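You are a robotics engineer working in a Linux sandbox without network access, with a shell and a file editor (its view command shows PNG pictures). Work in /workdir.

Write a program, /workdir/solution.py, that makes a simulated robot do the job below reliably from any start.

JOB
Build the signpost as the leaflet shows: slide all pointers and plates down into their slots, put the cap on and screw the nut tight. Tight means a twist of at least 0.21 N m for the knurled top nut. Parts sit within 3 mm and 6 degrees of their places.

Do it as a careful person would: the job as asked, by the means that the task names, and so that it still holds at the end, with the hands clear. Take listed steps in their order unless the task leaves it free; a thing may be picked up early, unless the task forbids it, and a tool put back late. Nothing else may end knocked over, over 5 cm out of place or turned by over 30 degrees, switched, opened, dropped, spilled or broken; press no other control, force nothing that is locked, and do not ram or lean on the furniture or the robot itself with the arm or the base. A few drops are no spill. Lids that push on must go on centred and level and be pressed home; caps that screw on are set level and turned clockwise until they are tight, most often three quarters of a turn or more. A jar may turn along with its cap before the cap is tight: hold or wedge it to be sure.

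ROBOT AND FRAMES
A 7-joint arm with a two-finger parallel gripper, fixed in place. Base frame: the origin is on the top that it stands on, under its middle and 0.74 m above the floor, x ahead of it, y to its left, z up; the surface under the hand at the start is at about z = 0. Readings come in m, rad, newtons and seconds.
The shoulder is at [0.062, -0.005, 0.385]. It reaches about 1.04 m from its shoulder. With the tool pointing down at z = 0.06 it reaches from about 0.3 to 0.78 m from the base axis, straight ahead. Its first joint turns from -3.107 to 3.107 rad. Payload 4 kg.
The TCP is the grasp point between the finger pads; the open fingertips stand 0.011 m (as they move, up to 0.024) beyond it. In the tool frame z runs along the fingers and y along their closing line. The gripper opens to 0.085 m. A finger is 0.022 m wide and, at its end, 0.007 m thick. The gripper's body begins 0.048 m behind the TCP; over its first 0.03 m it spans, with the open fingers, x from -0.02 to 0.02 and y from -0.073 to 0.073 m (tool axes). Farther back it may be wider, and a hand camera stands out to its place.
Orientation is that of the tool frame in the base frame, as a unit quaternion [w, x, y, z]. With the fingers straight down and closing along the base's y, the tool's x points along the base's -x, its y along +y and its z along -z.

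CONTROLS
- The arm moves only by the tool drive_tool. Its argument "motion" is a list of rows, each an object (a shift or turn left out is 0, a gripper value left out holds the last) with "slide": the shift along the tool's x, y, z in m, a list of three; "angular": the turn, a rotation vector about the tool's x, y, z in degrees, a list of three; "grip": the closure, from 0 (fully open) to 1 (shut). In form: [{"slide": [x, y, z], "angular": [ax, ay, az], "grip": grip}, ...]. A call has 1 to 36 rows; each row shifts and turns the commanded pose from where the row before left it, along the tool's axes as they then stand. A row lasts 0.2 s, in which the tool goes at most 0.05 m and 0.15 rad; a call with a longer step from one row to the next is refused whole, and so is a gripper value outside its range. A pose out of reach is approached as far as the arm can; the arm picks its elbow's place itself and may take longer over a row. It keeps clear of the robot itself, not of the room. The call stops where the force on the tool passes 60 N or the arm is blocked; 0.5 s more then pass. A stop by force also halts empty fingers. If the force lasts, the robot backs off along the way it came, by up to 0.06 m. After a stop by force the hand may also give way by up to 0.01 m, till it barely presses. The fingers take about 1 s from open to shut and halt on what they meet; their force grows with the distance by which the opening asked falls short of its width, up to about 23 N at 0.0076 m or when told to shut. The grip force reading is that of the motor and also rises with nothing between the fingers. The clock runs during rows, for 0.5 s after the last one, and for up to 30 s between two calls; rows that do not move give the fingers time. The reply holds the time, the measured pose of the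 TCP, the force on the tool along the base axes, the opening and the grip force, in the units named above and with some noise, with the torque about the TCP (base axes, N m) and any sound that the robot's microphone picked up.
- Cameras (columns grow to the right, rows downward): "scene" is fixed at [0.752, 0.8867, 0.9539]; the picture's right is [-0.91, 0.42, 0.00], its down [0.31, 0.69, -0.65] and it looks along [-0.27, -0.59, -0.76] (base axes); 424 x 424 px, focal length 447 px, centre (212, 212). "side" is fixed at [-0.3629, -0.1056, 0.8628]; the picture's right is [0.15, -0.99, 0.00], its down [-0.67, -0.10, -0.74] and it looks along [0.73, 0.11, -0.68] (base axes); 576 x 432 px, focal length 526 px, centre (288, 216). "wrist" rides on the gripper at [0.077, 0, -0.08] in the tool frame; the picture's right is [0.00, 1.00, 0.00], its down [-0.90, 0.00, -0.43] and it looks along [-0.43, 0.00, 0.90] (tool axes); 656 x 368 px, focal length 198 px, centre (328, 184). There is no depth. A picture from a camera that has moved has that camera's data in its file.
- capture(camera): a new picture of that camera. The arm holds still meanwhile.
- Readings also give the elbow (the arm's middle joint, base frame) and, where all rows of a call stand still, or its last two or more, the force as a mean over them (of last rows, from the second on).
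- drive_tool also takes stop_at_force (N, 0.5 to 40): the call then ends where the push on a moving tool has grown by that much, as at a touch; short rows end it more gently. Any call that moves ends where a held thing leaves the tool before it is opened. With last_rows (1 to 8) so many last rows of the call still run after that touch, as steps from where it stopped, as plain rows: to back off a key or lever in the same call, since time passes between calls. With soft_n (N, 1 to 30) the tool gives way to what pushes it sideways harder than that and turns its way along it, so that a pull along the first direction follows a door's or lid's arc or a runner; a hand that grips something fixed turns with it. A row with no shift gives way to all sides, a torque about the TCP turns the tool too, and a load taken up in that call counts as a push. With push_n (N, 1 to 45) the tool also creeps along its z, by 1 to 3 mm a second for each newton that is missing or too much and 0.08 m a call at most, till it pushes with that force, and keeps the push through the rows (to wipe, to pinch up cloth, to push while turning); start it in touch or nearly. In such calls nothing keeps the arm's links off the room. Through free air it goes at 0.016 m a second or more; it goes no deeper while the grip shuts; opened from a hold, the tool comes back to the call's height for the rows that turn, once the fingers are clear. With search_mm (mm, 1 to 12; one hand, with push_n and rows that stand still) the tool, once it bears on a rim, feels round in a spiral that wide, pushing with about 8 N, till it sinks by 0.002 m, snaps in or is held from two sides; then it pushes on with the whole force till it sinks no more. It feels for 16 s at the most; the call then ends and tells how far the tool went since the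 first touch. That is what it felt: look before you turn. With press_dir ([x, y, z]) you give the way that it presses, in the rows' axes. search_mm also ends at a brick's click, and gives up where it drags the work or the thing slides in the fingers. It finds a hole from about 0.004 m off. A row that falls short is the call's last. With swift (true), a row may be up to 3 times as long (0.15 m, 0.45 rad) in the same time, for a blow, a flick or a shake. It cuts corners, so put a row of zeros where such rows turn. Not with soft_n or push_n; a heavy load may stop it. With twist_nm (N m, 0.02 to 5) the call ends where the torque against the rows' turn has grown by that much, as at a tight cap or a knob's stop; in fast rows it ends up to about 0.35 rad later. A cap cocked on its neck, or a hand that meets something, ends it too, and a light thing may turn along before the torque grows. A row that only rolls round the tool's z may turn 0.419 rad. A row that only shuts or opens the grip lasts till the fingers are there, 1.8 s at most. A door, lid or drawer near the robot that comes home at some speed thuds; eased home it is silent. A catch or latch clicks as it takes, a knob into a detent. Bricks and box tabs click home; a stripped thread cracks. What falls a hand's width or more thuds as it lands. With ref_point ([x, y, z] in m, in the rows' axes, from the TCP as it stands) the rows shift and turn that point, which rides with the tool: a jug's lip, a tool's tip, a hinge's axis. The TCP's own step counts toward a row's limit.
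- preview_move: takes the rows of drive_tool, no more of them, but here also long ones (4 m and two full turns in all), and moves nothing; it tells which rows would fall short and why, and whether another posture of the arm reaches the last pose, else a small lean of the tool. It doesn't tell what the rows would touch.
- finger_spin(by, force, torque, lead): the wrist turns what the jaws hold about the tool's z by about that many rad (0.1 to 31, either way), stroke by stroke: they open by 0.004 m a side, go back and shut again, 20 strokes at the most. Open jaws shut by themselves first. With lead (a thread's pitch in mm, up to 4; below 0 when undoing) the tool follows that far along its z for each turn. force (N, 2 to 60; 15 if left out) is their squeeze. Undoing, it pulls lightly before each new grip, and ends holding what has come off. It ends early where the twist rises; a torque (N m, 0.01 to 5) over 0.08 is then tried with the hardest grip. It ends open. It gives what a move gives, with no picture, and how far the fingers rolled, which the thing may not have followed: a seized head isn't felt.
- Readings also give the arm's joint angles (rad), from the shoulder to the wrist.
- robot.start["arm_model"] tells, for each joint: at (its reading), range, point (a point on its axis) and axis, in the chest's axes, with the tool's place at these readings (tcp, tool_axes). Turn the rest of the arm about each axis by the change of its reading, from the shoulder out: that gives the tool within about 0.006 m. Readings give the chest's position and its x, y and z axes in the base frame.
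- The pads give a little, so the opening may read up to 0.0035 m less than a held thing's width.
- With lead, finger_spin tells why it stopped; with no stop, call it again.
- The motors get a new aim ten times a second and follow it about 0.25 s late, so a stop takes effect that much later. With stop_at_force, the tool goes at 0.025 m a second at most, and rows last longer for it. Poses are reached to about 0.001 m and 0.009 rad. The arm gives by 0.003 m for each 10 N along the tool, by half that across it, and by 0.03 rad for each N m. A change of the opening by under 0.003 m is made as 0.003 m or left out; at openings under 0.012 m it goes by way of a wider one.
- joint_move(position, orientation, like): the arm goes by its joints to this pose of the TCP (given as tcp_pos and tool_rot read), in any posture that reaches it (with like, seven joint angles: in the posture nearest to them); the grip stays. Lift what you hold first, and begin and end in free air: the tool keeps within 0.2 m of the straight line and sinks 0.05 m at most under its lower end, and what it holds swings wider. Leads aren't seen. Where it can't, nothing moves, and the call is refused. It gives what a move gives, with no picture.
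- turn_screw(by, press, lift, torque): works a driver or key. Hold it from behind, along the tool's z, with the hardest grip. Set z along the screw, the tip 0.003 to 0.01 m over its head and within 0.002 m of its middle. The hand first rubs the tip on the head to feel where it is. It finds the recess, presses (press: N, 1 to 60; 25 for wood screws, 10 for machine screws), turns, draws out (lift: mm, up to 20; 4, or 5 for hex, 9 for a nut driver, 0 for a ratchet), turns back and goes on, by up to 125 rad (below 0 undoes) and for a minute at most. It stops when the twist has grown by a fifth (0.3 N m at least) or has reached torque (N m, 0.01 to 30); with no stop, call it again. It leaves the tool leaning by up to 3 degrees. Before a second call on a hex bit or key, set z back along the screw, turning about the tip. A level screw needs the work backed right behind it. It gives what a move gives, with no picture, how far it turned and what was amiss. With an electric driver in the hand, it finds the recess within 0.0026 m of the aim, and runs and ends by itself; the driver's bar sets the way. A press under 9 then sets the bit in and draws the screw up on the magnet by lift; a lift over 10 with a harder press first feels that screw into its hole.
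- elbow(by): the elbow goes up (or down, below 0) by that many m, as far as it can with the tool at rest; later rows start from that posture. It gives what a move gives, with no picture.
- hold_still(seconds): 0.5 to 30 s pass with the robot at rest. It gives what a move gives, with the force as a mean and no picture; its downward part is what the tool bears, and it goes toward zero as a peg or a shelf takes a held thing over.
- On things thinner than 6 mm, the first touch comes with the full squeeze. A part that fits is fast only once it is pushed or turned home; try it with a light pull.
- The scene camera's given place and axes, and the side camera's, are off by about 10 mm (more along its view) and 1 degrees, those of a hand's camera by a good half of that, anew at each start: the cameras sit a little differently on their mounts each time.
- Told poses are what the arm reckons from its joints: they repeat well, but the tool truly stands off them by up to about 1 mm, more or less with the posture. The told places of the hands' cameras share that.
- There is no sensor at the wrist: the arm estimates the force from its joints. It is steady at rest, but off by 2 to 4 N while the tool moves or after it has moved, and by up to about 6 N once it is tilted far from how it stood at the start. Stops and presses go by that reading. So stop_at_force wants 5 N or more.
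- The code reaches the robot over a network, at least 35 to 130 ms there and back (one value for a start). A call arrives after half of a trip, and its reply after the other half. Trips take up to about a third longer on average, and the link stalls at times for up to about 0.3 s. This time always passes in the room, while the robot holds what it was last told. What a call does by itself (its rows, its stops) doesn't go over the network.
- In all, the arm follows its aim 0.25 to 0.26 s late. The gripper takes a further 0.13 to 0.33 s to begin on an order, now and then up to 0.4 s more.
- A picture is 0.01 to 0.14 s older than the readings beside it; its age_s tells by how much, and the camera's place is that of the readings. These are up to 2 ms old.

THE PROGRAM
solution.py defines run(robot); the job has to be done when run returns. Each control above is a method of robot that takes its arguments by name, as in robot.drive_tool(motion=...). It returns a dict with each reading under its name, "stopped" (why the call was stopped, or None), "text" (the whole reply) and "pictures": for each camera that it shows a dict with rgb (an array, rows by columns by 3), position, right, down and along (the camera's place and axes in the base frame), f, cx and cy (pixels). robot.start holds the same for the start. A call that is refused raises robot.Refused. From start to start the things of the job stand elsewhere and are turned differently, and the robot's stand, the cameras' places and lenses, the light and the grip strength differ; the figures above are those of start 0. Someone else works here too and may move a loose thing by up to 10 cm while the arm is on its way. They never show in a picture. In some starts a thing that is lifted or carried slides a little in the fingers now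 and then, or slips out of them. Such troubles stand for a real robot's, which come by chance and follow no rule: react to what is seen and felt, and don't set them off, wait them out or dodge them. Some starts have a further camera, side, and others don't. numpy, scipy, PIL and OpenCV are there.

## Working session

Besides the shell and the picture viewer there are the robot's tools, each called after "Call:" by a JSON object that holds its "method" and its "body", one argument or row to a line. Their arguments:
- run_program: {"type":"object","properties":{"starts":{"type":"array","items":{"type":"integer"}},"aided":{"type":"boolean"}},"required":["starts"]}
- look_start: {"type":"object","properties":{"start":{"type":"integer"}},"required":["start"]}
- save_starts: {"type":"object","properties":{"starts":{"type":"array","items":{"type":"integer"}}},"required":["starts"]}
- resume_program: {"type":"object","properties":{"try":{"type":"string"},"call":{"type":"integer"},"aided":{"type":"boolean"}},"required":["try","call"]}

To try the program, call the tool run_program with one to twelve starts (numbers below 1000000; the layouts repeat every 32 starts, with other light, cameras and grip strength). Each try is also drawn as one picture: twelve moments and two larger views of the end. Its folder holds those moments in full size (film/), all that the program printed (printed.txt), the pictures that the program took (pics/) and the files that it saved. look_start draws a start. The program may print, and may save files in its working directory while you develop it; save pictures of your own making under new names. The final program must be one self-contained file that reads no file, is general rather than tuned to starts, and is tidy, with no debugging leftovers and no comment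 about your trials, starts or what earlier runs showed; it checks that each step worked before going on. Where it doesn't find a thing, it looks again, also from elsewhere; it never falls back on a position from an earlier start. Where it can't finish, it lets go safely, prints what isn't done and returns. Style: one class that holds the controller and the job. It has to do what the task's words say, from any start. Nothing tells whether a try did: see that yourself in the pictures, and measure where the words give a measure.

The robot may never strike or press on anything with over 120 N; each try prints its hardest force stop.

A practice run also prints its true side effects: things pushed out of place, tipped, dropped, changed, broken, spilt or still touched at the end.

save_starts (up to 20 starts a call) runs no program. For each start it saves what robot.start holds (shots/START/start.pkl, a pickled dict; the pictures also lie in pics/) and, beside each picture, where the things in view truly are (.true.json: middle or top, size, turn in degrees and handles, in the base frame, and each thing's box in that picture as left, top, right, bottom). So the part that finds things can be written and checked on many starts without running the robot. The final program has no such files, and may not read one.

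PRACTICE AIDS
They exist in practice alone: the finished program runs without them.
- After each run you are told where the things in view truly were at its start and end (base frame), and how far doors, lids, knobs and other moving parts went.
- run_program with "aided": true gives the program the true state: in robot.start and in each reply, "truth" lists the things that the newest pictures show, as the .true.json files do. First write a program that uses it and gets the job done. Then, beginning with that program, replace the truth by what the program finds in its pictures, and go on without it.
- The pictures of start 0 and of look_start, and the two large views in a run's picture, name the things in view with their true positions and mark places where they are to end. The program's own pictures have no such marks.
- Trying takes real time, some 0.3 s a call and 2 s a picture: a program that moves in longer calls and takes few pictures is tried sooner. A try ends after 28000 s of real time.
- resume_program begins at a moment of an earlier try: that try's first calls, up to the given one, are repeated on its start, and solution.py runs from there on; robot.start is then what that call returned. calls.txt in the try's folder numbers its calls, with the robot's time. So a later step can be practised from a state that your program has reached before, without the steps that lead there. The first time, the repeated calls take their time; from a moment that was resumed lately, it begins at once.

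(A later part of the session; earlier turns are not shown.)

```bash
cd /workdir && cat src/f_look.py
```

```text
    # ------------------------------------------------------------ looking

    def look(self):
        """A picture of the hand's camera."""
        view = make_view(self.robot.capture(camera='wrist')['pictures']['wrist'])
        if self.mount is None:
            self.mount = inverse(self.tool) @ view.pose
        view.tool, view.pose = self.tool, self.tool @ self.mount
        links = arm_balls(forward(self.arm, self.angles)[1])[0, :10]
        paint(view.clear, view, [apply(view.tool, part) for part in finger_outlines(self.opening)]
              + [ball[:3] + ball[3] * grid_of(*[(0.8, 0.8)] * 3) for ball in links], 0)
        view.clear = cv2.erode(view.clear, np.ones((5, 5)) if self.post is not None else np.ones((25, 25)))
        if self.post is not None:
            view.table = paint(np.zeros_like(view.clear), view, [apply(self.post, BENCH_TOP.corners[0])], 1)
        return view

    def look_at(self, target, distance, dislike=None):
        """A picture of the target from about that distance. dislike gives a cost for each place of the camera."""
        eyes, costs = [], []
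        for side, slant, stretch in product(range(0, 360, 20), (12, 25, 38, 50, 62), (1, 1.3, 1.7)):
            eyes.append(shift(*target) @ turn('z', side) @ turn('y', slant) @ shift(z=distance * stretch))
            costs.append(slant / 40 + 3 * (stretch - 1))
        eyes = np.array(eyes)
        costs = costs + (dislike(eyes[:, :3, 3]) if dislike else np.zeros(len(eyes)))
        rolls = np.array([turn('x', 180) @ turn('z', roll) @ turn('x', -17) for roll in range(30, 360, 60)])
        poses = (eyes[:, None] @ rolls @ inverse(self.mount)).reshape(-1, 4, 4)
        self.go_to_free(poses, np.repeat(costs, len(rolls)) + np.arccos(-poses[:, 2, 2].clip(-1, 1)))
        return self.look()

    def look_closely(self, name, pose, earlier=(), from_the_side=False):
        """A picture that shows the thing's face unhidden, from another side than the earlier pictures."""
        shape, (length, _), _, _ = KINDS[kind_of(name)]
        middle, marks = middle_of(name, pose), apply(pose, shape.core[::3])
        face = {'pointer': pose[:3, 1], 'plate': pose[:3, 0], 'cap': pose[:3, 2], 'nut': UP}[kind_of(name)]
        one_sided = name == 'house name plate' and face[2] > -0.5 and not any(
            apply(inverse(pose), view.pose[:3, 3])[0] > 0.05 for view in earlier)
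        screens = [(POST, self.post), (ROBOT, np.eye(4))]
        screens += [(shape_of(n), p) for n, p in self.things.items() if n != name and n in STEPS]

        def dislike(eyes):
            ways = unit(eyes - middle)
            hidden = [np.any([blocked(s, p, eye, marks, 0.99) for s, p in screens], 0).mean() for eye in eyes]
            same = sum(np.maximum(0, 1 - np.linalg.norm(ways - unit(v.pose[:3, 3] - middle), axis=1) / 0.9)
                       for v in earlier)
            facing = ways @ face if one_sided else np.abs(ways @ face)
            return (6 * np.array(hidden) + 4 * np.maximum(0, 0.55 - facing) + 4 * same
                    + 6 * from_the_side * ways[:, 2])
        return self.look_at(middle, 0.17 + 0.35 * length, dislike)

    def find_post(self):
        """Find the post, tell its front by the slots, and learn on it how the hand's camera truly sits."""
        views = [make_view(self.robot.capture(camera='scene')['pictures']['scene']), self.look()]
        roll = -np.sign(self.angles[6] + 1e-3) * np.radians(100)
        for _ in range(3):
            for place, votes in post_sites(views):
                if votes > 0.4 or (len(views) == 4 and votes > 0.05):
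                    try:
                        return self.inspect_post(place)
                    except Setback:
                        self.room = [TABLE]
            angles = np.r_[self.angles[:6], np.clip(self.angles[6] + roll, -2.8, 2.8)]
            self.travel(forward(self.arm, angles)[0][0], [angles])
            views.append(self.look())
        raise Setback('the post was not found')

    def over_post(self, place, height, degrees):
        """Take the upright hand over a place, with its camera on the side of one of these bearings."""
        poses = np.array([shift(*place[:2], height) @ turn('z', d) @ shift(x) @ turn('x', 180)
                          for x in (-0.02, 0.01) for d in degrees])
        self.go_to_free(poses, np.repeat([0, 0.5], len(degrees)))
        return self.look()

    def inspect_post(self, place):
        self.room = [TABLE, box(shift(*place), (-70, -70, 0), (70, 70, 255))]
        views = [self.over_post(place, 0.34, range(0, 360, 20))]
        post, match = post_in(views[0], shift(*place), 0.045, range(0, 360, 5))
        if match < 0.3:
            raise Setback('no post here')
        bearing = heading(self.aim)
        for offset in sorted((90, 180, 270), reverse=bool(self.angles[6] > 0)):
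            with suppress(Setback):
                views.append(self.over_post(post[:2, 3], 0.305, bearing + offset + np.array([0, 10, -10])))
        views.append(self.over_post(post[:2, 3], 0.42, heading(self.aim) + np.array([0, 15, -15])))
        mount, post, match = calibrate(views, self.mount, post, rough=True)
        if match < 0.35:
            raise Setback('no post here')
        self.mount, self.post, self.room = mount, post, fixtures(post)
        return views

    def refine_post(self, views):
        """Slanted views of the post's top settle what the upright ones leave open."""
        top, slanted = apply(self.post, [0, 0, POST_TOP]), []
        for side in (30, 150, 270):
            wanted = apply(self.post @ shift(z=POST_TOP) @ turn('z', side) @ turn('y', 55), 0.13 * UP)
            slanted.append(self.look_at(top, 0.13, lambda eyes: 40 * np.linalg.norm(eyes - wanted, axis=1)))
        self.mount, self.post, _ = calibrate(views + slanted, self.mount, self.post, rough=False)

    def table_only(self, views, but):
        """The views with all blanked out that is known not to be the thing asked for, or a base of it."""
        for shape, pose in ((ROBOT, np.eye(4)), (POST, self.post), (POST_FOOT, self.post)):
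            views = without(views, shape, pose)
        if but == 'leaflet':
            return views
        views = without(views, ROLLING_SPACE if kind_of(but) == 'nut' else BENCH_TOP, self.post, outside=True)
        bases = {'plate': ['rack', 'stand'], 'rack': []}.get(kind_of(but), ['rack'])
        for name, pose in self.things.items():
            if name not in (but, self.held) and kind_of(name) not in bases:
                views = without(views, shape_of(name), pose)
        return views

    def expected(self, name):
        """Poses where the thing is likely to be: where it was, or for a plate beside the other one."""
        if name in self.things:
            return [self.things[name]]
        beside = self.things.get('snowflake plate')
        return [beside @ shift(y=y) for y in (0.09, -0.09)] if name == 'house name plate' and beside is not None else []

    def stand_under_plates(self):
        """The stand shows too little of itself while the plates are in it, but they tell where it is."""
        plates = [self.things.get(name) for name in STEPS if kind_of(name) == 'plate']
        if all(pose is not None and pose[2, 3] > 0.04 for pose in plates):
            a, b = (pose[:2, 3] + 0.0055 * pose[:2, 0] for pose in plates)
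            if np.linalg.norm(a - b) < 0.12:
                return shift(*(a + b) / 2) @ turn('z', np.degrees(np.arctan2(*(a - b)[::-1])))
        return None

    def search(self, name, views, close_by=True):
        """The thing's likeness in these views and its pose. The place where it is expected has the first say."""
        if name == 'plate stand' and self.stand_under_plates() is not None:
            return 1, self.stand_under_plates()
        views, finds = self.table_only(views, name), []

        def weighed(score, pose):
            if name == 'brown pointer' and pose is not None:    # the wooden stands look much like it, but for its words
                score = min(score, 0.7) * (0.3 + 0.85 * ramp(legibility(views, name, pose).max(), 0.3, 0.65))
            return score, pose

        for pose in self.expected(name):
            site = shift(*middle_of(name, pose)[:2]) @ turn('z', heading(pose) + 90 * (kind_of(name) == 'plate'))
            finds += [weighed(*polish(views, name, pose)), weighed(*place_at(views, name, site, self.chance))]
        score, pose = best_of(finds)
        bar = score + 0.3 * (score > DOUBTFUL)
        for site in sites(views, name, self.post, 6 if name == 'brown pointer' else 3) if bar < 0.7 else []:
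            found = weighed(*place_at(views, name, site, self.chance))
            if found[0] > bar:
                bar, (score, pose) = found[0], found
        if close_by and score > DOUBTFUL:
            found = weighed(*propped(views, name, pose, self.chance))
            if found[0] > max(score + 0.1, 0.5):
                score, pose = found
        two_ways = pose is not None and kind_of(name) in ('pointer', 'plate', 'cap')
        upside_down = two_ways and self.right_way_up(name, views if close_by else [], pose) < 0
        return score, turned_over(name, pose) if upside_down else pose

    def right_way_up(self, name, views, pose):
        """How strongly its looks, or else where it was before, say that a part's top is where this pose has it."""
        likely = pose[2, 2]
        for last in self.expected(name):        # a sign that topples falls with its top away from where it stood
            likely += pose[:3, 2] @ (last[:3, 2] + 10 * (middle_of(name, pose) - middle_of(name, last)) * [1, 1, 0])
        if kind_of(name) == 'pointer':
            up, down = legibility(views, name, pose).T
            return np.maximum(up, down) ** 2 @ (up - down) + 0.01 * likely
        if kind_of(name) == 'cap':
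            return 3 * likely + sum(recess_lead(view, pose) for view in views)
        return 0.005 * likely + (top_heaviness(views, pose) if name == 'house name plate' else 0)

    def survey(self, views, names):
        """Look over the table's four quarters and note where these things are. Gives those that are in doubt."""
        views, doubtful = list(views), []
        marks = apply(self.post @ shift(*self.chance.uniform(-0.04, 0.04, 2)), lattice((-300, 300), (-170, 130), [0]))
        for mark in sorted(marks, key=lambda m: np.arctan2(m[1], m[0]) * np.sign(-self.tool[1, 3])):
            with suppress(Setback):
                views.append(self.look_at(mark, 0.42))
        for name in names:
            self.things.pop(name, None)
            for _ in range(2):
                score, pose = self.search(name, views, close_by=False)
                if score > (0.05 if name in STEPS else DOUBTFUL):
                    self.things[name] = pose
                if score > 0.5:
                    break
            else:
                doubtful.append(name)
        return doubtful

    def locate(self, name):
        """Measure a thing's pose from close by, and look for it if it is not where it was. Gives the pictures."""
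        earlier = []
        for _ in range(6):
            if name not in self.things:
                self.survey(earlier, [name])
                continue
            before = self.things[name]
            try:
                views = [self.look_closely(name, before, earlier[-1:])]
                views.append(self.look_closely(name, before, views))
            except Setback:                     # a place that can't be looked at is likely a false find
                del self.things[name]
                raise
            earlier += views
            score, pose = self.search(name, views)
            if score > 0.37 and np.linalg.norm(middle_of(name, pose) - middle_of(name, before)) < 0.05:
                self.things[name] = pose
                self.check_neighbours(name, views)
                return views
            if score <= 0.37:                   # it may have been moved between the two pictures
                score, pose = self.search(name, views[1:])
            if score > 0.37:
                self.things[name] = pose
            else:
                self.survey(earlier, [name])
        self.things.pop(name, None)
        raise Setback(f'the {name} was not found')

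    def loose(self, but):
        """The other parts that are known to lie about."""
        return [name for name in STEPS if name not in (but, *self.done) and name in self.things]

    def apart(self, name, other):
        return np.linalg.norm(middle_of(name, self.things[name]) - middle_of(other, self.things[other]))

    def check_neighbours(self, name, views):
        """Correct the places of the loose things round a part, where its pictures show them elsewhere."""
        for other in self.loose(name):
            if self.apart(name, other) < 0.16:
                there, _ = polish(self.table_only(views, other), other, self.things[other])
                score, pose = self.search(other, views) if there < 0.3 else (0, None)
                if score > 0.5:
                    self.things[other] = pose

    def gauge(self):
        """Measure how the held part sits between the fingers, against three different backgrounds.
        Tells whether it shows there, and still much as it was grasped."""
        start, views = self.aim, [self.look()]
        for side in (1, -1):
            aside = shift(z=0.008) @ start @ [shift(0.4 * y, y) for y in side * np.array([0.035, 0.02, 0.008, 0])]
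            self.drive([aside[np.minimum(self.room_at(aside), 0.008).argmax()]])
            views.append(self.look())
        self.drive([start])
        self.check_grip()
        match, pose = between_fingers(views, self.mount, self.held, self.grasped)
        if match > 0.3:
            self.in_hand = pose
        return match > 0.3 and abs(step_of(pose @ inverse(self.grasped))[4]) < np.radians(12)

    def sight_post(self, view):
        """By how much this picture shows the post shifted: the arm's own small errors differ with its posture."""
        screens = [(shape_of(self.held), view.tool @ self.in_hand)]
        screens += [(shape_of(name), self.things[name]) for name in self.done]
        seen = fit(POST, self.post, [view], np.array([0.0006, 0.0006, 0, 0, 0, 0]), (2.5, 1.5, 1.2),
                   pair=lambda *given: sharp_edges(*given, screens))
        return seen[:3, 3] - self.post[:3, 3]

    def height_on_post(self, name):
        """How far above its seat the part shows, or None if it isn't on the post."""
        shape, seat = shape_of(name), self.post @ seat_of(name)
        heights = np.arange(-0.003, rise_of(name), 0.001)
        poses, views = np.array([shift(z=h) @ seat for h in heights]), []
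        for _ in range(3):
            views.append(self.look_closely(name, seat, views, from_the_side=True))
            scores = (contrast(views[-1:], shape, colour_of(name), seat, poses)
                      + edge_match(views[-1], shape, seat, poses, [(POST, self.post)]))
            if scores.max() > 0.55:
                return heights[scores.argmax()]
        return None
```

```bash
cd /workdir && sed -n 1,250p src/g_job.py
```

```text
    # ------------------------------------------------------------ planning

    def pick_costs(self, name, pose, boxes):
        """For each hold on the part at this pose: the tool's poses before, at and after the grasp, and a cost."""
        kind = kind_of(name)
        holds = HOLDS[kind]
        at = pose @ holds.tipped @ holds.grip
        tips = np.array([(x, y, 1) for x in (-0.011, 0.011) for y in (-0.5, 0.5)])
        tips = tips * np.c_[np.ones(len(at)), holds.width + 0.01, fingertip(holds.width)][:, None]
        lift = np.maximum(0, 0.0005 - at[:, 2, 3] - (tips @ at[:, 2, :3, None])[..., 0].min(1))
        at[:, 2, 3] += lift
        costs = np.where(lift <= holds.spare + 0.001, holds.cost + 80 * lift, np.inf)
        costs[holds.tipped[:, 2, 2] < 1] += np.inf if pose[2, 2] < 0.95 else 3 * (pose[2, 3] > 0.036)
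        itself = [box(pose, *bounds) for bounds in BULK[kind]]
        others = [b for b in boxes if b is not TABLE]
        snug = min(self.hand_gap(pose[None], others, BALLS[kind])[0], 0) - 0.002
        out = np.tile(shift(z=LIFT), (len(at), 1, 1))
        covered = self.hand_gap([shift(z=0.03), shift(z=LIFT)] @ pose, others, BALLS[kind]).min() < snug
        for gape in np.unique(holds.gape):
            rows = np.flatnonzero((holds.gape == gape) & np.isfinite(costs))
            if len(rows):
                balls, shut = hand_balls(gape), hand_balls(holds.width[rows[0]])
                gap = np.min([self.hand_gap(at[rows] @ shift(z=-back), others, balls) for back in (0, 0.025, BACK)]
                             + [self.hand_gap(at[rows], others, shut),
                                gaps(carried(at[rows], balls[PAD_BALLS:]), [TABLE] + itself) + 0.001,
                                gaps(carried(at[rows], balls[:PAD_BALLS]), [TABLE] + itself) + 0.006], 0)
                above = np.where(covered, 0, self.hand_gap(out[rows] @ at[rows], others, shut))
                gap = np.where(above > 0.002, np.minimum(gap, above), gap)
                costs[rows] += np.where(gap > 0.002, 3 * np.maximum(0, 1 - gap / 0.012) ** 2, np.inf)
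                for row in rows[(above <= 0.002) & (gap > 0.002)]:      # from under something: back the way it came
                    way = np.array([shift(*-back * at[row, :3, 2]) for back in (0.012, 0.025, 0.038, BACK)])
                    room = self.hand_gap(way @ pose, others, BALLS[kind])
                    out[row] = way[-1]
                    costs[row] += 2 if room.min() > snug and room[-1] > 0.002 else np.inf
        return np.stack([at @ shift(z=-BACK), at, out @ at], 1), costs

    def sight_cost(self, kind, grip):
        """How badly the hand's camera sees, in this grip, the T that has to go into the slot."""
        if kind in ('cap', 'nut'):
            return 0
        camera = grip @ self.mount
        ends = apply(inverse(camera), [(0.004 + 0.005 * (kind == 'plate'), 0, UNDERSIDE[kind] * s) for s in (1, -1)])
        angles = np.degrees(np.arctan2(ends[:, 1], ends[:, 2]))
        ahead = camera[0, 3]
        edge_on = (-0.013 if kind == 'pointer' else -0.006) < ahead < 0.022
        if edge_on or angles.min() < -38 or angles.max() > (6 if kind == 'pointer' else 28):
            return np.inf
        if kind == 'plate':
            return abs(ahead) / 0.1
        return abs(ahead + 0.03) / 0.04 + (ahead > 0) + (max(0, grip[0, 3] - 0.04) / 0.03) ** 1.5

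    def ways_in(self, name, grips, gape):
        """Chains of tool poses that take the part down the post in these grips: the chains, their costs,
        the grip and the seat of each, and how far above that seat the hand lets go."""
        kind, rise = kind_of(name), rise_of(name)
        turns = {'cap': range(0, 360, 90), 'nut': range(0, 360, 30)}.get(kind, [0])
        shorts = [s for s in (0, 0.012, 0.025, 0.05, 0.075, 0.1, 0.125) if s == 0 or s < rise - ENGAGED]
        ways = list(product(range(len(grips)), [seat_of(name) @ turn('z', t) for t in turns], shorts))
        chains = np.array([[shift(z=h) @ self.post @ seat @ grips[k] for h in (rise + HOVER, rise, short, short)]
                           for k, seat, short in ways])
        chains[:, 3] = chains[:, 3] @ shift(z=-BACK)
        boxes, balls = self.obstacles([name]), hand_balls(gape)
        gap = np.min([self.hand_gap(chains[:, k], boxes, balls[PAD_BALLS:]) for k in range(4)]
                     + [self.hand_gap(chains[:, 2], boxes, balls[:PAD_BALLS]) + 0.003], 0)
        costs = np.array([15 * short + 0.3 * (short > 0) + (short > rise - 0.055 > 0) for _, _, short in ways])
        return chains, np.where(gap > 0.004, costs + np.maximum(0, 1 - gap / 0.012), np.inf), ways

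    def working_costs(self, name):
        """For each hold: how much more than in the best one it costs to fit the part to the post in it."""
        holds = HOLDS[kind_of(name)]
        rows = np.flatnonzero(holds.fits)
        chains, costs, ways = self.ways_in(name, holds.grip[rows], holds.gape[rows[0]])
        owners = np.array([way[0] for way in ways])
        sight = np.array([self.sight_cost(kind_of(name), grip) for grip in holds.grip[rows]])
        costs = self.reach_costs(chains, costs + sight[owners])
        boxes, balls = self.obstacles([name]), hand_balls(holds.gape[rows[0]])
        best = np.full(len(holds.fits), np.inf)
        for k, row in enumerate(rows):
            choice = self.choose(chains, np.where(owners == k, costs, np.inf), boxes, balls, 0)
            if choice:
                best[row] = costs[choice[0]]
        return best - min(best.min(), 100)

    def with_sign(self, names):
        """The things as they will stand once these parts are on the post."""
        return {**self.things, **{name: self.post @ seat_of(name) for name in names}}

    def ease_of(self, name, things, more=()):
        """How well the part can be picked up among these things and more boxes: 2 well, 1 just, 0 not."""
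        boxes = self.obstacles([name], things) + list(more)
        chains, costs = self.pick_costs(name, things[name], boxes)
        costs += SETTING_DOWN[kind_of(name)].min(0)
        for ease, limit in ((2, 5), (1, np.inf)):
            if self.choose(chains, np.where(costs < limit, costs, np.inf), boxes, hand_balls(0.05), 0):
                return ease
        return 0

    def in_the_way(self, name):
        """A loose part that bars the way to this one, or that this one would land on or shut in; else None."""
        after, bulk = self.with_sign([name]), np.array(BULK[kind_of(name)])
        fall = [box(shift(z=up) @ after[name], *bounds) for up in (0, 0.05) for bounds in bulk]
        berth = [box(after[name], low - 20, high + 20) for low, high in bulk]
        for other in self.loose(name):
            under = gaps(carried(self.things[other][None], BALLS[kind_of(other)]), fall)[0] < 0.012
            if under or self.ease_of(other, after, berth) < self.ease_of(other, self.things):
                return self.barring(other) or other
        return self.barring(name)

    def barring(self, name):
        """A loose part that has to go before this one can be picked up, or else dragged; None if there is none."""
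        if name not in self.things:
            return None
        loose = sorted(self.loose(name), key=lambda other: self.apart(name, other))
        for possible, gone in product((self.ease_of, self.drags), [[]] + [[other] for other in loose] + [loose]):
            if possible(name, {other: pose for other, pose in self.things.items() if other not in gone}):
                return next((other for other in gone if self.ease_of(other, self.things)), None)
        return None

    def drags(self, name, things):
        """Ways to move a part along the table, to where a hold can reach it. The shut fingers press on it and draw it,
        or they shove it from behind. Gives chains of tool poses, their costs and whether they press; or None."""
        kind, pose, boxes = kind_of(name), things[name], self.obstacles([name], things)
        others, middle = [b for b in boxes if b is not TABLE], middle_of(name, pose)
        body = carried(pose[None], BALLS[kind])[0]
        if (body[:, 2] - body[:, 3]).min() > 0.006:
            return None
        spots = [middle + x * pose[:3, 0] for x in {'pointer': (0, -0.085, 0.06, 0.085), 'nut': ()}.get(kind, [0])]
        hands = np.array([shift(z=0.004 + 0.011 * np.sin(np.radians(lean))) @ turn('z', side) @ turn('y', 180 + lean)
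                          @ turn('z', roll) @ shift(z=-fingertip(0))
                          for lean, side, roll in product((0, 25, 50, 70), range(0, 360, 30), range(0, 360, 90))])
        moves = []
        for side, length in product(range(0, 360, 30), (0.03, 0.06, 0.09)):
            way = turn('z', heading(pose) + side)[:3, 0]
            path = np.array([shift(*share * length * way) @ pose for share in (0, 0.3, 0.6, 1)])
            room = np.array([gaps(carried(path, BALLS[kind]), [b]) for b in others + ROBOT_STAND])
            if (room < np.minimum(room[:, :1], 0.005) - 0.002).any():      # it would run into something
                continue
            before, after = (max(0.15, abs(np.linalg.norm(spot) - 0.52)) for spot in (middle, middle + length * way))
            ease = self.ease_of(name, {**things, name: path[-1]})
            if not ease and after > before + 0.002:     # further from the ring where the arm works best
                continue
            cost = 10 * length + 40 * after - 20 * room[:, -1].min() - 3 * ease
            trailed = [spot for spot in spots if (spot - middle) @ way >= 0.6 * np.linalg.norm(spot - middle)]
            moves += [(shift(*spot[:2], (body[:, 2] + body[:, 3]).max()) @ hand, length * way, cost, True)
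                      for spot in trailed for hand in hands if hand[2, 2] < -0.8]
            behind = middle - way * (((middle - body[:, :3]) @ way + body[:, 3]).max() + 0.016)
            moves += [(shift(*behind[:2]) @ hand, (length + 0.01) * way, cost + hand[:3, 2] @ -way, False)
                      for hand in hands if kind != 'pointer']
        if not moves:
            return None
        chains = np.array([[start @ shift(z=-0.03), start, shift(*way / 2) @ start, shift(*way) @ start,
                            shift(*way) @ start @ shift(z=-0.03)] for start, way, *_ in moves])
        itself, balls = [box(pose, *bounds) for bounds in BULK[kind]], hand_balls(0)
        gap = np.min([self.hand_gap(chains[:, k], others, balls) for k in range(5)]
                     + [gaps(carried(chains[:, 1], balls), [TABLE] + itself) + 0.003], 0)
        costs = np.array([move[2] for move in moves]) + 3 * chains[:, 0, 2, 2] + np.maximum(0, 1 - gap / 0.012)
        costs[gap <= 0.004] = np.inf
        return self.choose(chains, costs, boxes, balls) and (chains, costs, [move[3] for move in moves])

    def parking_costs(self, name, worth):
        """Ways to set the held part down where it can be taken up well, given the cost of each hold from then on:
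        chains of tool poses, their costs, and the part's poses."""
        kind, grip = kind_of(name), inverse(self.in_hand)
        holds, stance = HOLDS[kind], STANCES[kind][SETTING_DOWN[kind][:, self.hold].argmin()][0]
        now = [b for b in self.obstacles() if b is not TABLE]
        others = now + self.obstacles(things=self.with_sign(list(STEPS)[:list(STEPS).index(name)]))[1:]
        spots = apply(self.post, np.insert(grid_of((BENCH[0] - 0.12, 0.05), (BENCH[1] - 0.12, 0.05)), 2, 0, axis=1))
        spots = spots[np.abs(np.linalg.norm(spots, axis=1) - 0.52) < 0.24]
        poses = np.array([shift(*spot) @ turn('z', t) @ stance for spot in spots for t in range(0, 360, 30)])
        room = self.hand_gap(poses, others, BALLS[kind])
        poses, room = poses[room > 0.025], room[room > 0.025]
        at = poses @ grip
        chains = np.stack([shift(z=LIFT) @ at, at, at @ shift(z=-BACK)], 1)
        gap = np.min([self.hand_gap(chains[:, k], now, hand_balls(holds.gape[self.hold])) for k in range(3)], 0)
        way = np.linalg.norm(at[:, :3, 3] - self.tool[:3, 3], axis=1)
        inset = (BENCH - np.abs(apply_each(inverse(self.post) @ poses, rest_of(name).middle[None])[:, 0, :2])).min(1)
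        costs = 2 * (1 - room / FAR) + way + 3 * ramp(inset, 0.25, 0.12)        # well away from the table's edges
        costs = self.reach_costs(chains, np.where(gap > 0.012, costs, np.inf))
        worth = worth + self.pick_costs(name, shift(0.6) @ stance, [])[1]
        rows = np.argsort(worth)[:np.isfinite(worth).sum()]
        again = np.full(len(poses), 30.0)
        for row in [*rows[:10], *rows[10:66:7]]:
            at = poses @ holds.grip[row]
            clear = np.isfinite(costs) & (self.hand_gap(at, others, hand_balls(holds.gape[row])) > 0.015)
            again = np.minimum(again, self.reach_costs(np.stack([at @ shift(z=-BACK), at], 1),
                                                       np.where(clear, worth[row], np.inf)))
        return chains, costs + again, poses

    def hold_costs(self, name):
        """For each hold: what it costs from there to the post, with or without a new grasp on the way."""
        working = self.working_costs(name)
        return np.minimum(working, REGRASP + SETTING_DOWN[kind_of(name)].min(0)), working

    # ------------------------------------------------------------ handling

    def check_grip(self):
        """Make sure that the part is still between the fingers."""
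        name, width = self.held, HOLDS[kind_of(self.held)].width[self.hold]
        if not 0.5 * width < self.opening < width + 0.004 or self.opening < width - 0.006:
            if name != self.on_post:
                last = self.tool @ self.in_hand
                self.things[name] = shift(*middle_of(name, last)[:2]) @ turn('z', heading(last)) @ rest_of(name).pose
            self.held = None
            raise Setback(f'the {name} is not in the hand')

    def pick(self, name, views, extra):
        """Grasp and lift the part, in the best hold by its own cost and the extra one."""
        kind = kind_of(name)
        holds, shape = HOLDS[kind], KINDS[kind].shape
        chains, costs = self.pick_costs(name, self.things[name], self.obstacles([name]))
        choice = self.choose(chains, costs + extra, self.obstacles(), hand_balls(0.05))
        if choice is None:
            ways = self.barring(name) is None and self.drags(name, self.things)
            if ways:
                self.drag(name, *ways)
            raise Setback(f'no hold on the {name} was in reach')
        self.set_fingers(holds.gape[choice[0]])
        hold = self.go_to_best(chains, np.where(holds.gape == holds.gape[choice[0]], costs + extra, np.inf))
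        last = self.table_only([self.look()], name)
        pose = polish(self.table_only(views, name) + last, name, self.things[name])[1]
        if best_views(last, shape, pose, 1) and likeness(last, shape, colour_of(name), pose) < 0.15:
            raise Setback(f'the {name} has been moved')
        self.things[name] = pose
        before, at, lifted = self.pick_costs(name, pose, self.obstacles([name]))[0][hold]
        self.move(before)
        stopped = self.drive([at], step=0.005, stop_at_force=8)
        if stopped and np.linalg.norm(self.tool[:3, 3] - at[:3, 3]) > 0.003:
            self.drive([before])
            raise Setback(f'the hand met something on its way to the {name}')
        self.set_fingers(0)
        self.held, self.hold = name, hold
        self.grasped = self.squared(inverse(self.tool) @ pose @ holds.tipped[hold], inverse(holds.grip[hold]))
        self.in_hand = self.grasped
        try:
            self.check_grip()
        except Setback:
            self.things[name] = pose
            self.set_fingers(holds.gape[hold])
            self.drive([before])
            raise
        self.move(lifted, step=0.008, stop_at_force=15)
        self.check_grip()

    @staticmethod
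    def squared(in_hand, nominal):
        """The pose in the hand once the pads have centred the part and turned it parallel to themselves."""
        step = step_of(in_hand @ inverse(nominal))
        return nudge(step * [1, 0, 1, 0, 1, 0]) @ nominal
```

```bash
cd /workdir && sed -n 251,500p src/g_job.py
```

```text
    def drag(self, name, chains, costs, pressing):
        """Move a part along the table, in the best of these ways."""
        self.set_fingers(0)
        index = self.go_to_best(chains, costs)
        start, way = chains[index, 1], chains[index, 3, :3, 3] - chains[index, 1, :3, 3]
        self.move(start, step=0.005, stop_at_force=8)
        if pressing[index]:
            self.drive([shift(z=-start[2, 3]) @ start], step=0.003, stop_at_force=6)
        self.drive([shift(*way) @ self.aim], step=0.005, **({'push_n': 7} if pressing[index] else {'stop_at_force': 8}))
        self.things[name], self.aim = shift(*way) @ self.things[name], self.tool
        self.move(self.aim @ shift(z=-0.03))

    def let_go(self, pose):
        """Open the hand on a part that now rests at this pose, and draw back from it."""
        name = self.held
        self.set_fingers(HOLDS[kind_of(name)].gape[self.hold])
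        self.things[name], self.held = pose, None
        self.move(self.aim @ shift(z=-BACK), step=0.01)

    def park(self):
        """Set the held part down on a free spot of the table."""
        chains, costs, poses = self.parking_costs(self.held, self.hold_costs(self.held)[0])
        pose = poses[self.go_to_best(chains, costs, 0.3)]
        self.gauge()
        at = pose @ inverse(self.in_hand)
        if not self.drive([shift(z=0.03) @ at, shift(z=0.005) @ at], step=0.004, stop_at_force=8):
            self.drive([shift(z=-0.0025) @ at], step=0.001, stop_at_force=5)
        self.check_grip()
        self.let_go(pose)

    def fetch(self, name):
        """Take the part in a hold that suits the post, setting it down to grasp it anew where that is needed."""
        for _ in range(5):
            costs, working = self.hold_costs(name)
            if self.held is None:
                self.pick(name, self.locate(name), costs)
            if working[self.hold] < REGRASP + 1:
                return
            self.park()
        raise Setback(f'no good hold on the {name}')

    def make_way(self, name):
        """Move the parts that are in this one's way to free spots."""
        for _ in range(6):
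            other = self.in_the_way(name)
            if other is None:
                return
            self.pick(other, self.locate(other), SETTING_DOWN[kind_of(other)].min(0))
            self.park()

    def feel_in(self, seat, depth):
        """Lower the held part by small steps, steered by eye and pressing only lightly, until it has gone in by
        that depth. Tells whether it has."""
        kind = kind_of(self.held)
        mouth, foot = shift(z=rise_of(self.held)) @ seat, shift(z=UNDERSIDE[kind])
        press = np.clip(0.085e-3 / max(abs(inverse(self.in_hand)[0, 3]), 0.01), 0.0012, 0.0017)
        sightings, lowest, stuck = [], np.inf, 0
        while stuck < 7:
            if len(sightings) < 3:
                sightings.append(self.sight_post(self.look()))
            goal = shift(*np.mean(sightings, 0)) @ self.post @ mouth @ foot
            error = step_of(inverse(goal) @ self.tool @ self.in_hand @ foot)
            if error[2] < -depth:
                return True
            stuck = 0 if error[2] < lowest - 0.0004 else stuck + 1
            lowest = min(lowest, error[2])
            lead = (self.aim[:3, 3] - self.tool[:3, 3]) @ goal[:3, :3]
            change = -error * (1 if error[2] > 0.008 else 0.5)
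            if error[2] < 0.002:
                change[:2] = np.clip(change[:2] + lead[:2], -0.001, 0.001) - lead[:2]
            change[2] = -lead[2] - max(press, 0.7 * (error[2] - 0.002))
            aim = goal @ nudge(change) @ inverse(goal) @ self.aim
            ring = [shift(*0.0003 * stuck * np.array([np.cos(a), np.sin(a)])) @ aim
                    for a in np.arange(8) * np.pi / 3] if stuck > 1 else []
            stopped = self.drive([*ring, aim], step=0.005, stop_at_force=15)
            self.check_grip()
            if stopped:
                break
        return False

    def over_seat(self, name, travel_cost):
        """Bring the held part over its place. Gives its seat, and how far above it the hand is to let go."""
        chains, costs, ways = self.ways_in(name, [inverse(self.in_hand)], HOLDS[kind_of(name)].gape[self.hold])
        _, seat, short = ways[self.go_to_best(chains, costs, travel_cost)]
        return seat, NUT_START - NUT_SEAT if kind_of(name) == 'nut' else short

    def fit_in(self, name):
        """Take the held part to the post and slide it down as far as the hand can follow."""
        rise = rise_of(name)
        self.over_seat(name, 0.1)
        for _ in range(2):
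            if not self.gauge():
                break
            seat, short = self.over_seat(name, 1)

            def height():
                return (self.tool @ self.in_hand)[2, 3] - seat[2, 3]
            self.on_post, self.things[name] = name, shift(z=rise) @ self.post @ seat
            if self.feel_in(seat, rise - 0.002 if kind_of(name) == 'cap' else 0.005):
                self.drive([shift(z=short - height() - 0.001) @ self.aim], step=0.005, stop_at_force=7)
                self.check_grip()
                if height() < max(short + 0.004, rise - 0.055):
                    return self.let_go(shift(z=max(height(), 0)) @ self.post @ seat)
            self.move(shift(z=rise + HOVER - height()) @ self.aim, step=0.005)
            self.on_post = None
        self.park()
        raise Setback(f'the {name} would not go in')

    def press_down(self, name, height):
        """Push a part that hangs in its slot down with the shut fingers, close to the post."""
        kind, seat, balls = kind_of(name), self.post @ seat_of(name), hand_balls(0)
        ways = list(product(PRESS_AT[kind], range(0, 360, 30), range(0, 91, 15), range(0, 360, 90)))
        at = np.array([seat @ shift(*spot) @ turn('z', side) @ turn('y', 180 + lean) @ turn('z', roll)
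                       for spot, side, lean, roll in ways]) @ shift(z=0.007 - fingertip(0))
        chains = np.stack([shift(z=up) @ at for up in (height + 0.03, height / 2 + 0.008, 0.008)], 1)
        gap = np.min([self.hand_gap(chains[:, k], self.obstacles([name]), balls) for k in range(3)]
                     + [gaps(carried(chains[:, 2], balls[PAD_BALLS:]), [box(seat, *b) for b in BULK[kind]])], 0)
        costs = [30 * spot[0] + lean / 40 + abs(np.sin(np.radians(side)) * np.sin(np.radians(2 * lean)))
                 + 0.5 * (side > 0) for spot, side, lean, _ in ways]
        self.set_fingers(0)
        index = self.go_to_best(chains, np.where(gap > 0.003, costs + np.maximum(0, 1 - gap / 0.012), np.inf))
        self.drive([shift(z=0.004) @ at[index]], step=0.005, stop_at_force=12)
        self.move(chains[index, 0])

    def screw(self, height):
        """Turn the nut, which sits this far above the cap, on by some turns. Tells whether it has come tight."""
        level = NUT_SEAT + np.clip(height, 0, NUT_START - NUT_SEAT) + fingertip(0.03) + 0.005
        at = np.array([self.post @ shift(z=level) @ turn('z', t) @ turn('x', 180) for t in range(0, 360, 15)])
        chains = np.stack([shift(z=BACK) @ at, at], 1)
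        angles, costs = self.posture_costs(chains)
        self.set_fingers(HOLDS['nut'].gape[0])
        roll = np.abs(angles[np.arange(len(at)), costs.argmin(1), 0, 6])
        self.move(at[self.go_to_best(chains, roll)], step=0.008, stop_at_force=8)
        stopped = self.read(self.robot.finger_spin(by=15, torque=0.7 * TWIST, lead=1000 * PITCH))['stopped']
        self.aim = self.tool
        tight = 'torque asked' in (stopped or '') and self.tighten()
        self.set_fingers(HOLDS['nut'].gape[0])
        self.move(shift(z=BACK) @ self.aim)
        return tight

    def tighten(self):
        """Turn the seated nut slowly in the hardest grip until its twist is felt, and on until it is finger tight and
        the pads slip. Tells whether the twist was felt."""
        self.move(self.aim @ turn('z', np.degrees(min(self.angles[6], 0))))     # room for the wrist to roll
        self.set_fingers(0)
        roll = [{'angular': [0, 0, 1.5]}] * 36
        felt = self.read(self.robot.drive_tool(motion=roll, twist_nm=TWIST))['stopped']
        self.read(self.robot.drive_tool(motion=roll))
        self.aim = self.tool
        return bool(felt)

    def send_home(self, name):
        """Look how the part sits on the post, and press or screw it down until it is home."""
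        loose = kind_of(name) == 'nut'
        for go in range(8 if loose else 3):
            height = self.height_on_post(name)
            if height is None:
                self.on_post = None
                del self.things[name]
                raise Setback(f'the {name} is not on the post')
            home = height < 0.0025 + 0.001 * min(go, 2) and not loose       # what won't yield is the picture's error
            self.things[name][2, 3] = seat_of(name)[2, 3] + (0 if home else height)
            if home:
                self.on_post = None
                return
            if kind_of(name) == 'nut':
                loose = not self.screw(height)
            else:
                self.press_down(name, height)
        raise Setback(f'the {name} did not go home')

    # ------------------------------------------------------------ the job

    def get_bearings(self):
        """Find the post and everything round it."""
        views = self.find_post()
        doubtful = self.survey(views, SURVEY_ORDER)
        self.refine_post(views)
        for name in doubtful:
            if name in STEPS:
                with suppress(Setback):         # it may show once the parts round it are gone
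                    self.locate(name)

    def build(self, name):
        """One part of the leaflet's steps."""
        if self.held not in (None, name):
            self.park()
        if self.on_post != name:
            if self.held is None:
                self.make_way(name)
            self.fetch(name)
            self.fit_in(name)
        self.send_home(name)
        self.done.append(name)

    def recover(self):
        """After a setback: get the hand into free air, and see whether it still holds its part."""
        if self.held:
            with suppress(Setback):
                self.check_grip()
        if self.held and self.on_post:
            level = seat_of(self.held)[2, 3] + rise_of(self.held) + HOVER
            self.drive([shift(z=level - (self.tool @ self.in_hand)[2, 3]) @ self.aim], step=0.005, stop_at_force=20)
            self.on_post = None
        else:
            ways = np.array([shift(z=0.03) @ self.aim, self.aim @ shift(z=-0.03)])
            gap = self.hand_gap(ways, self.obstacles(), self.own_balls())
            self.drive([ways[gap.argmax()]], step=0.01, stop_at_force=10)

    def attempt(self, step, *given):
        """Take up to twenty goes at a step. Tells whether one worked."""
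        self.shunned = []
        for _ in range(20):
            try:
                step(*given)
                return True
            except (Setback, self.robot.Refused) as setback:
                print(f'Setback: {setback}.')
                self.shunned.append(self.goal)
                self.recover()
        return False

    def work(self):
        """The whole job. If a step fails for good, set down what is in the hand and tell what is left."""
        if not (self.attempt(self.get_bearings) and all(self.attempt(self.build, name) for name in STEPS)):
            self.attempt(lambda: self.held and self.park())
            print('Not done:', ', '.join(name for name in STEPS if name not in self.done))


def run(robot):
    SignpostBuilder(robot).work()
```

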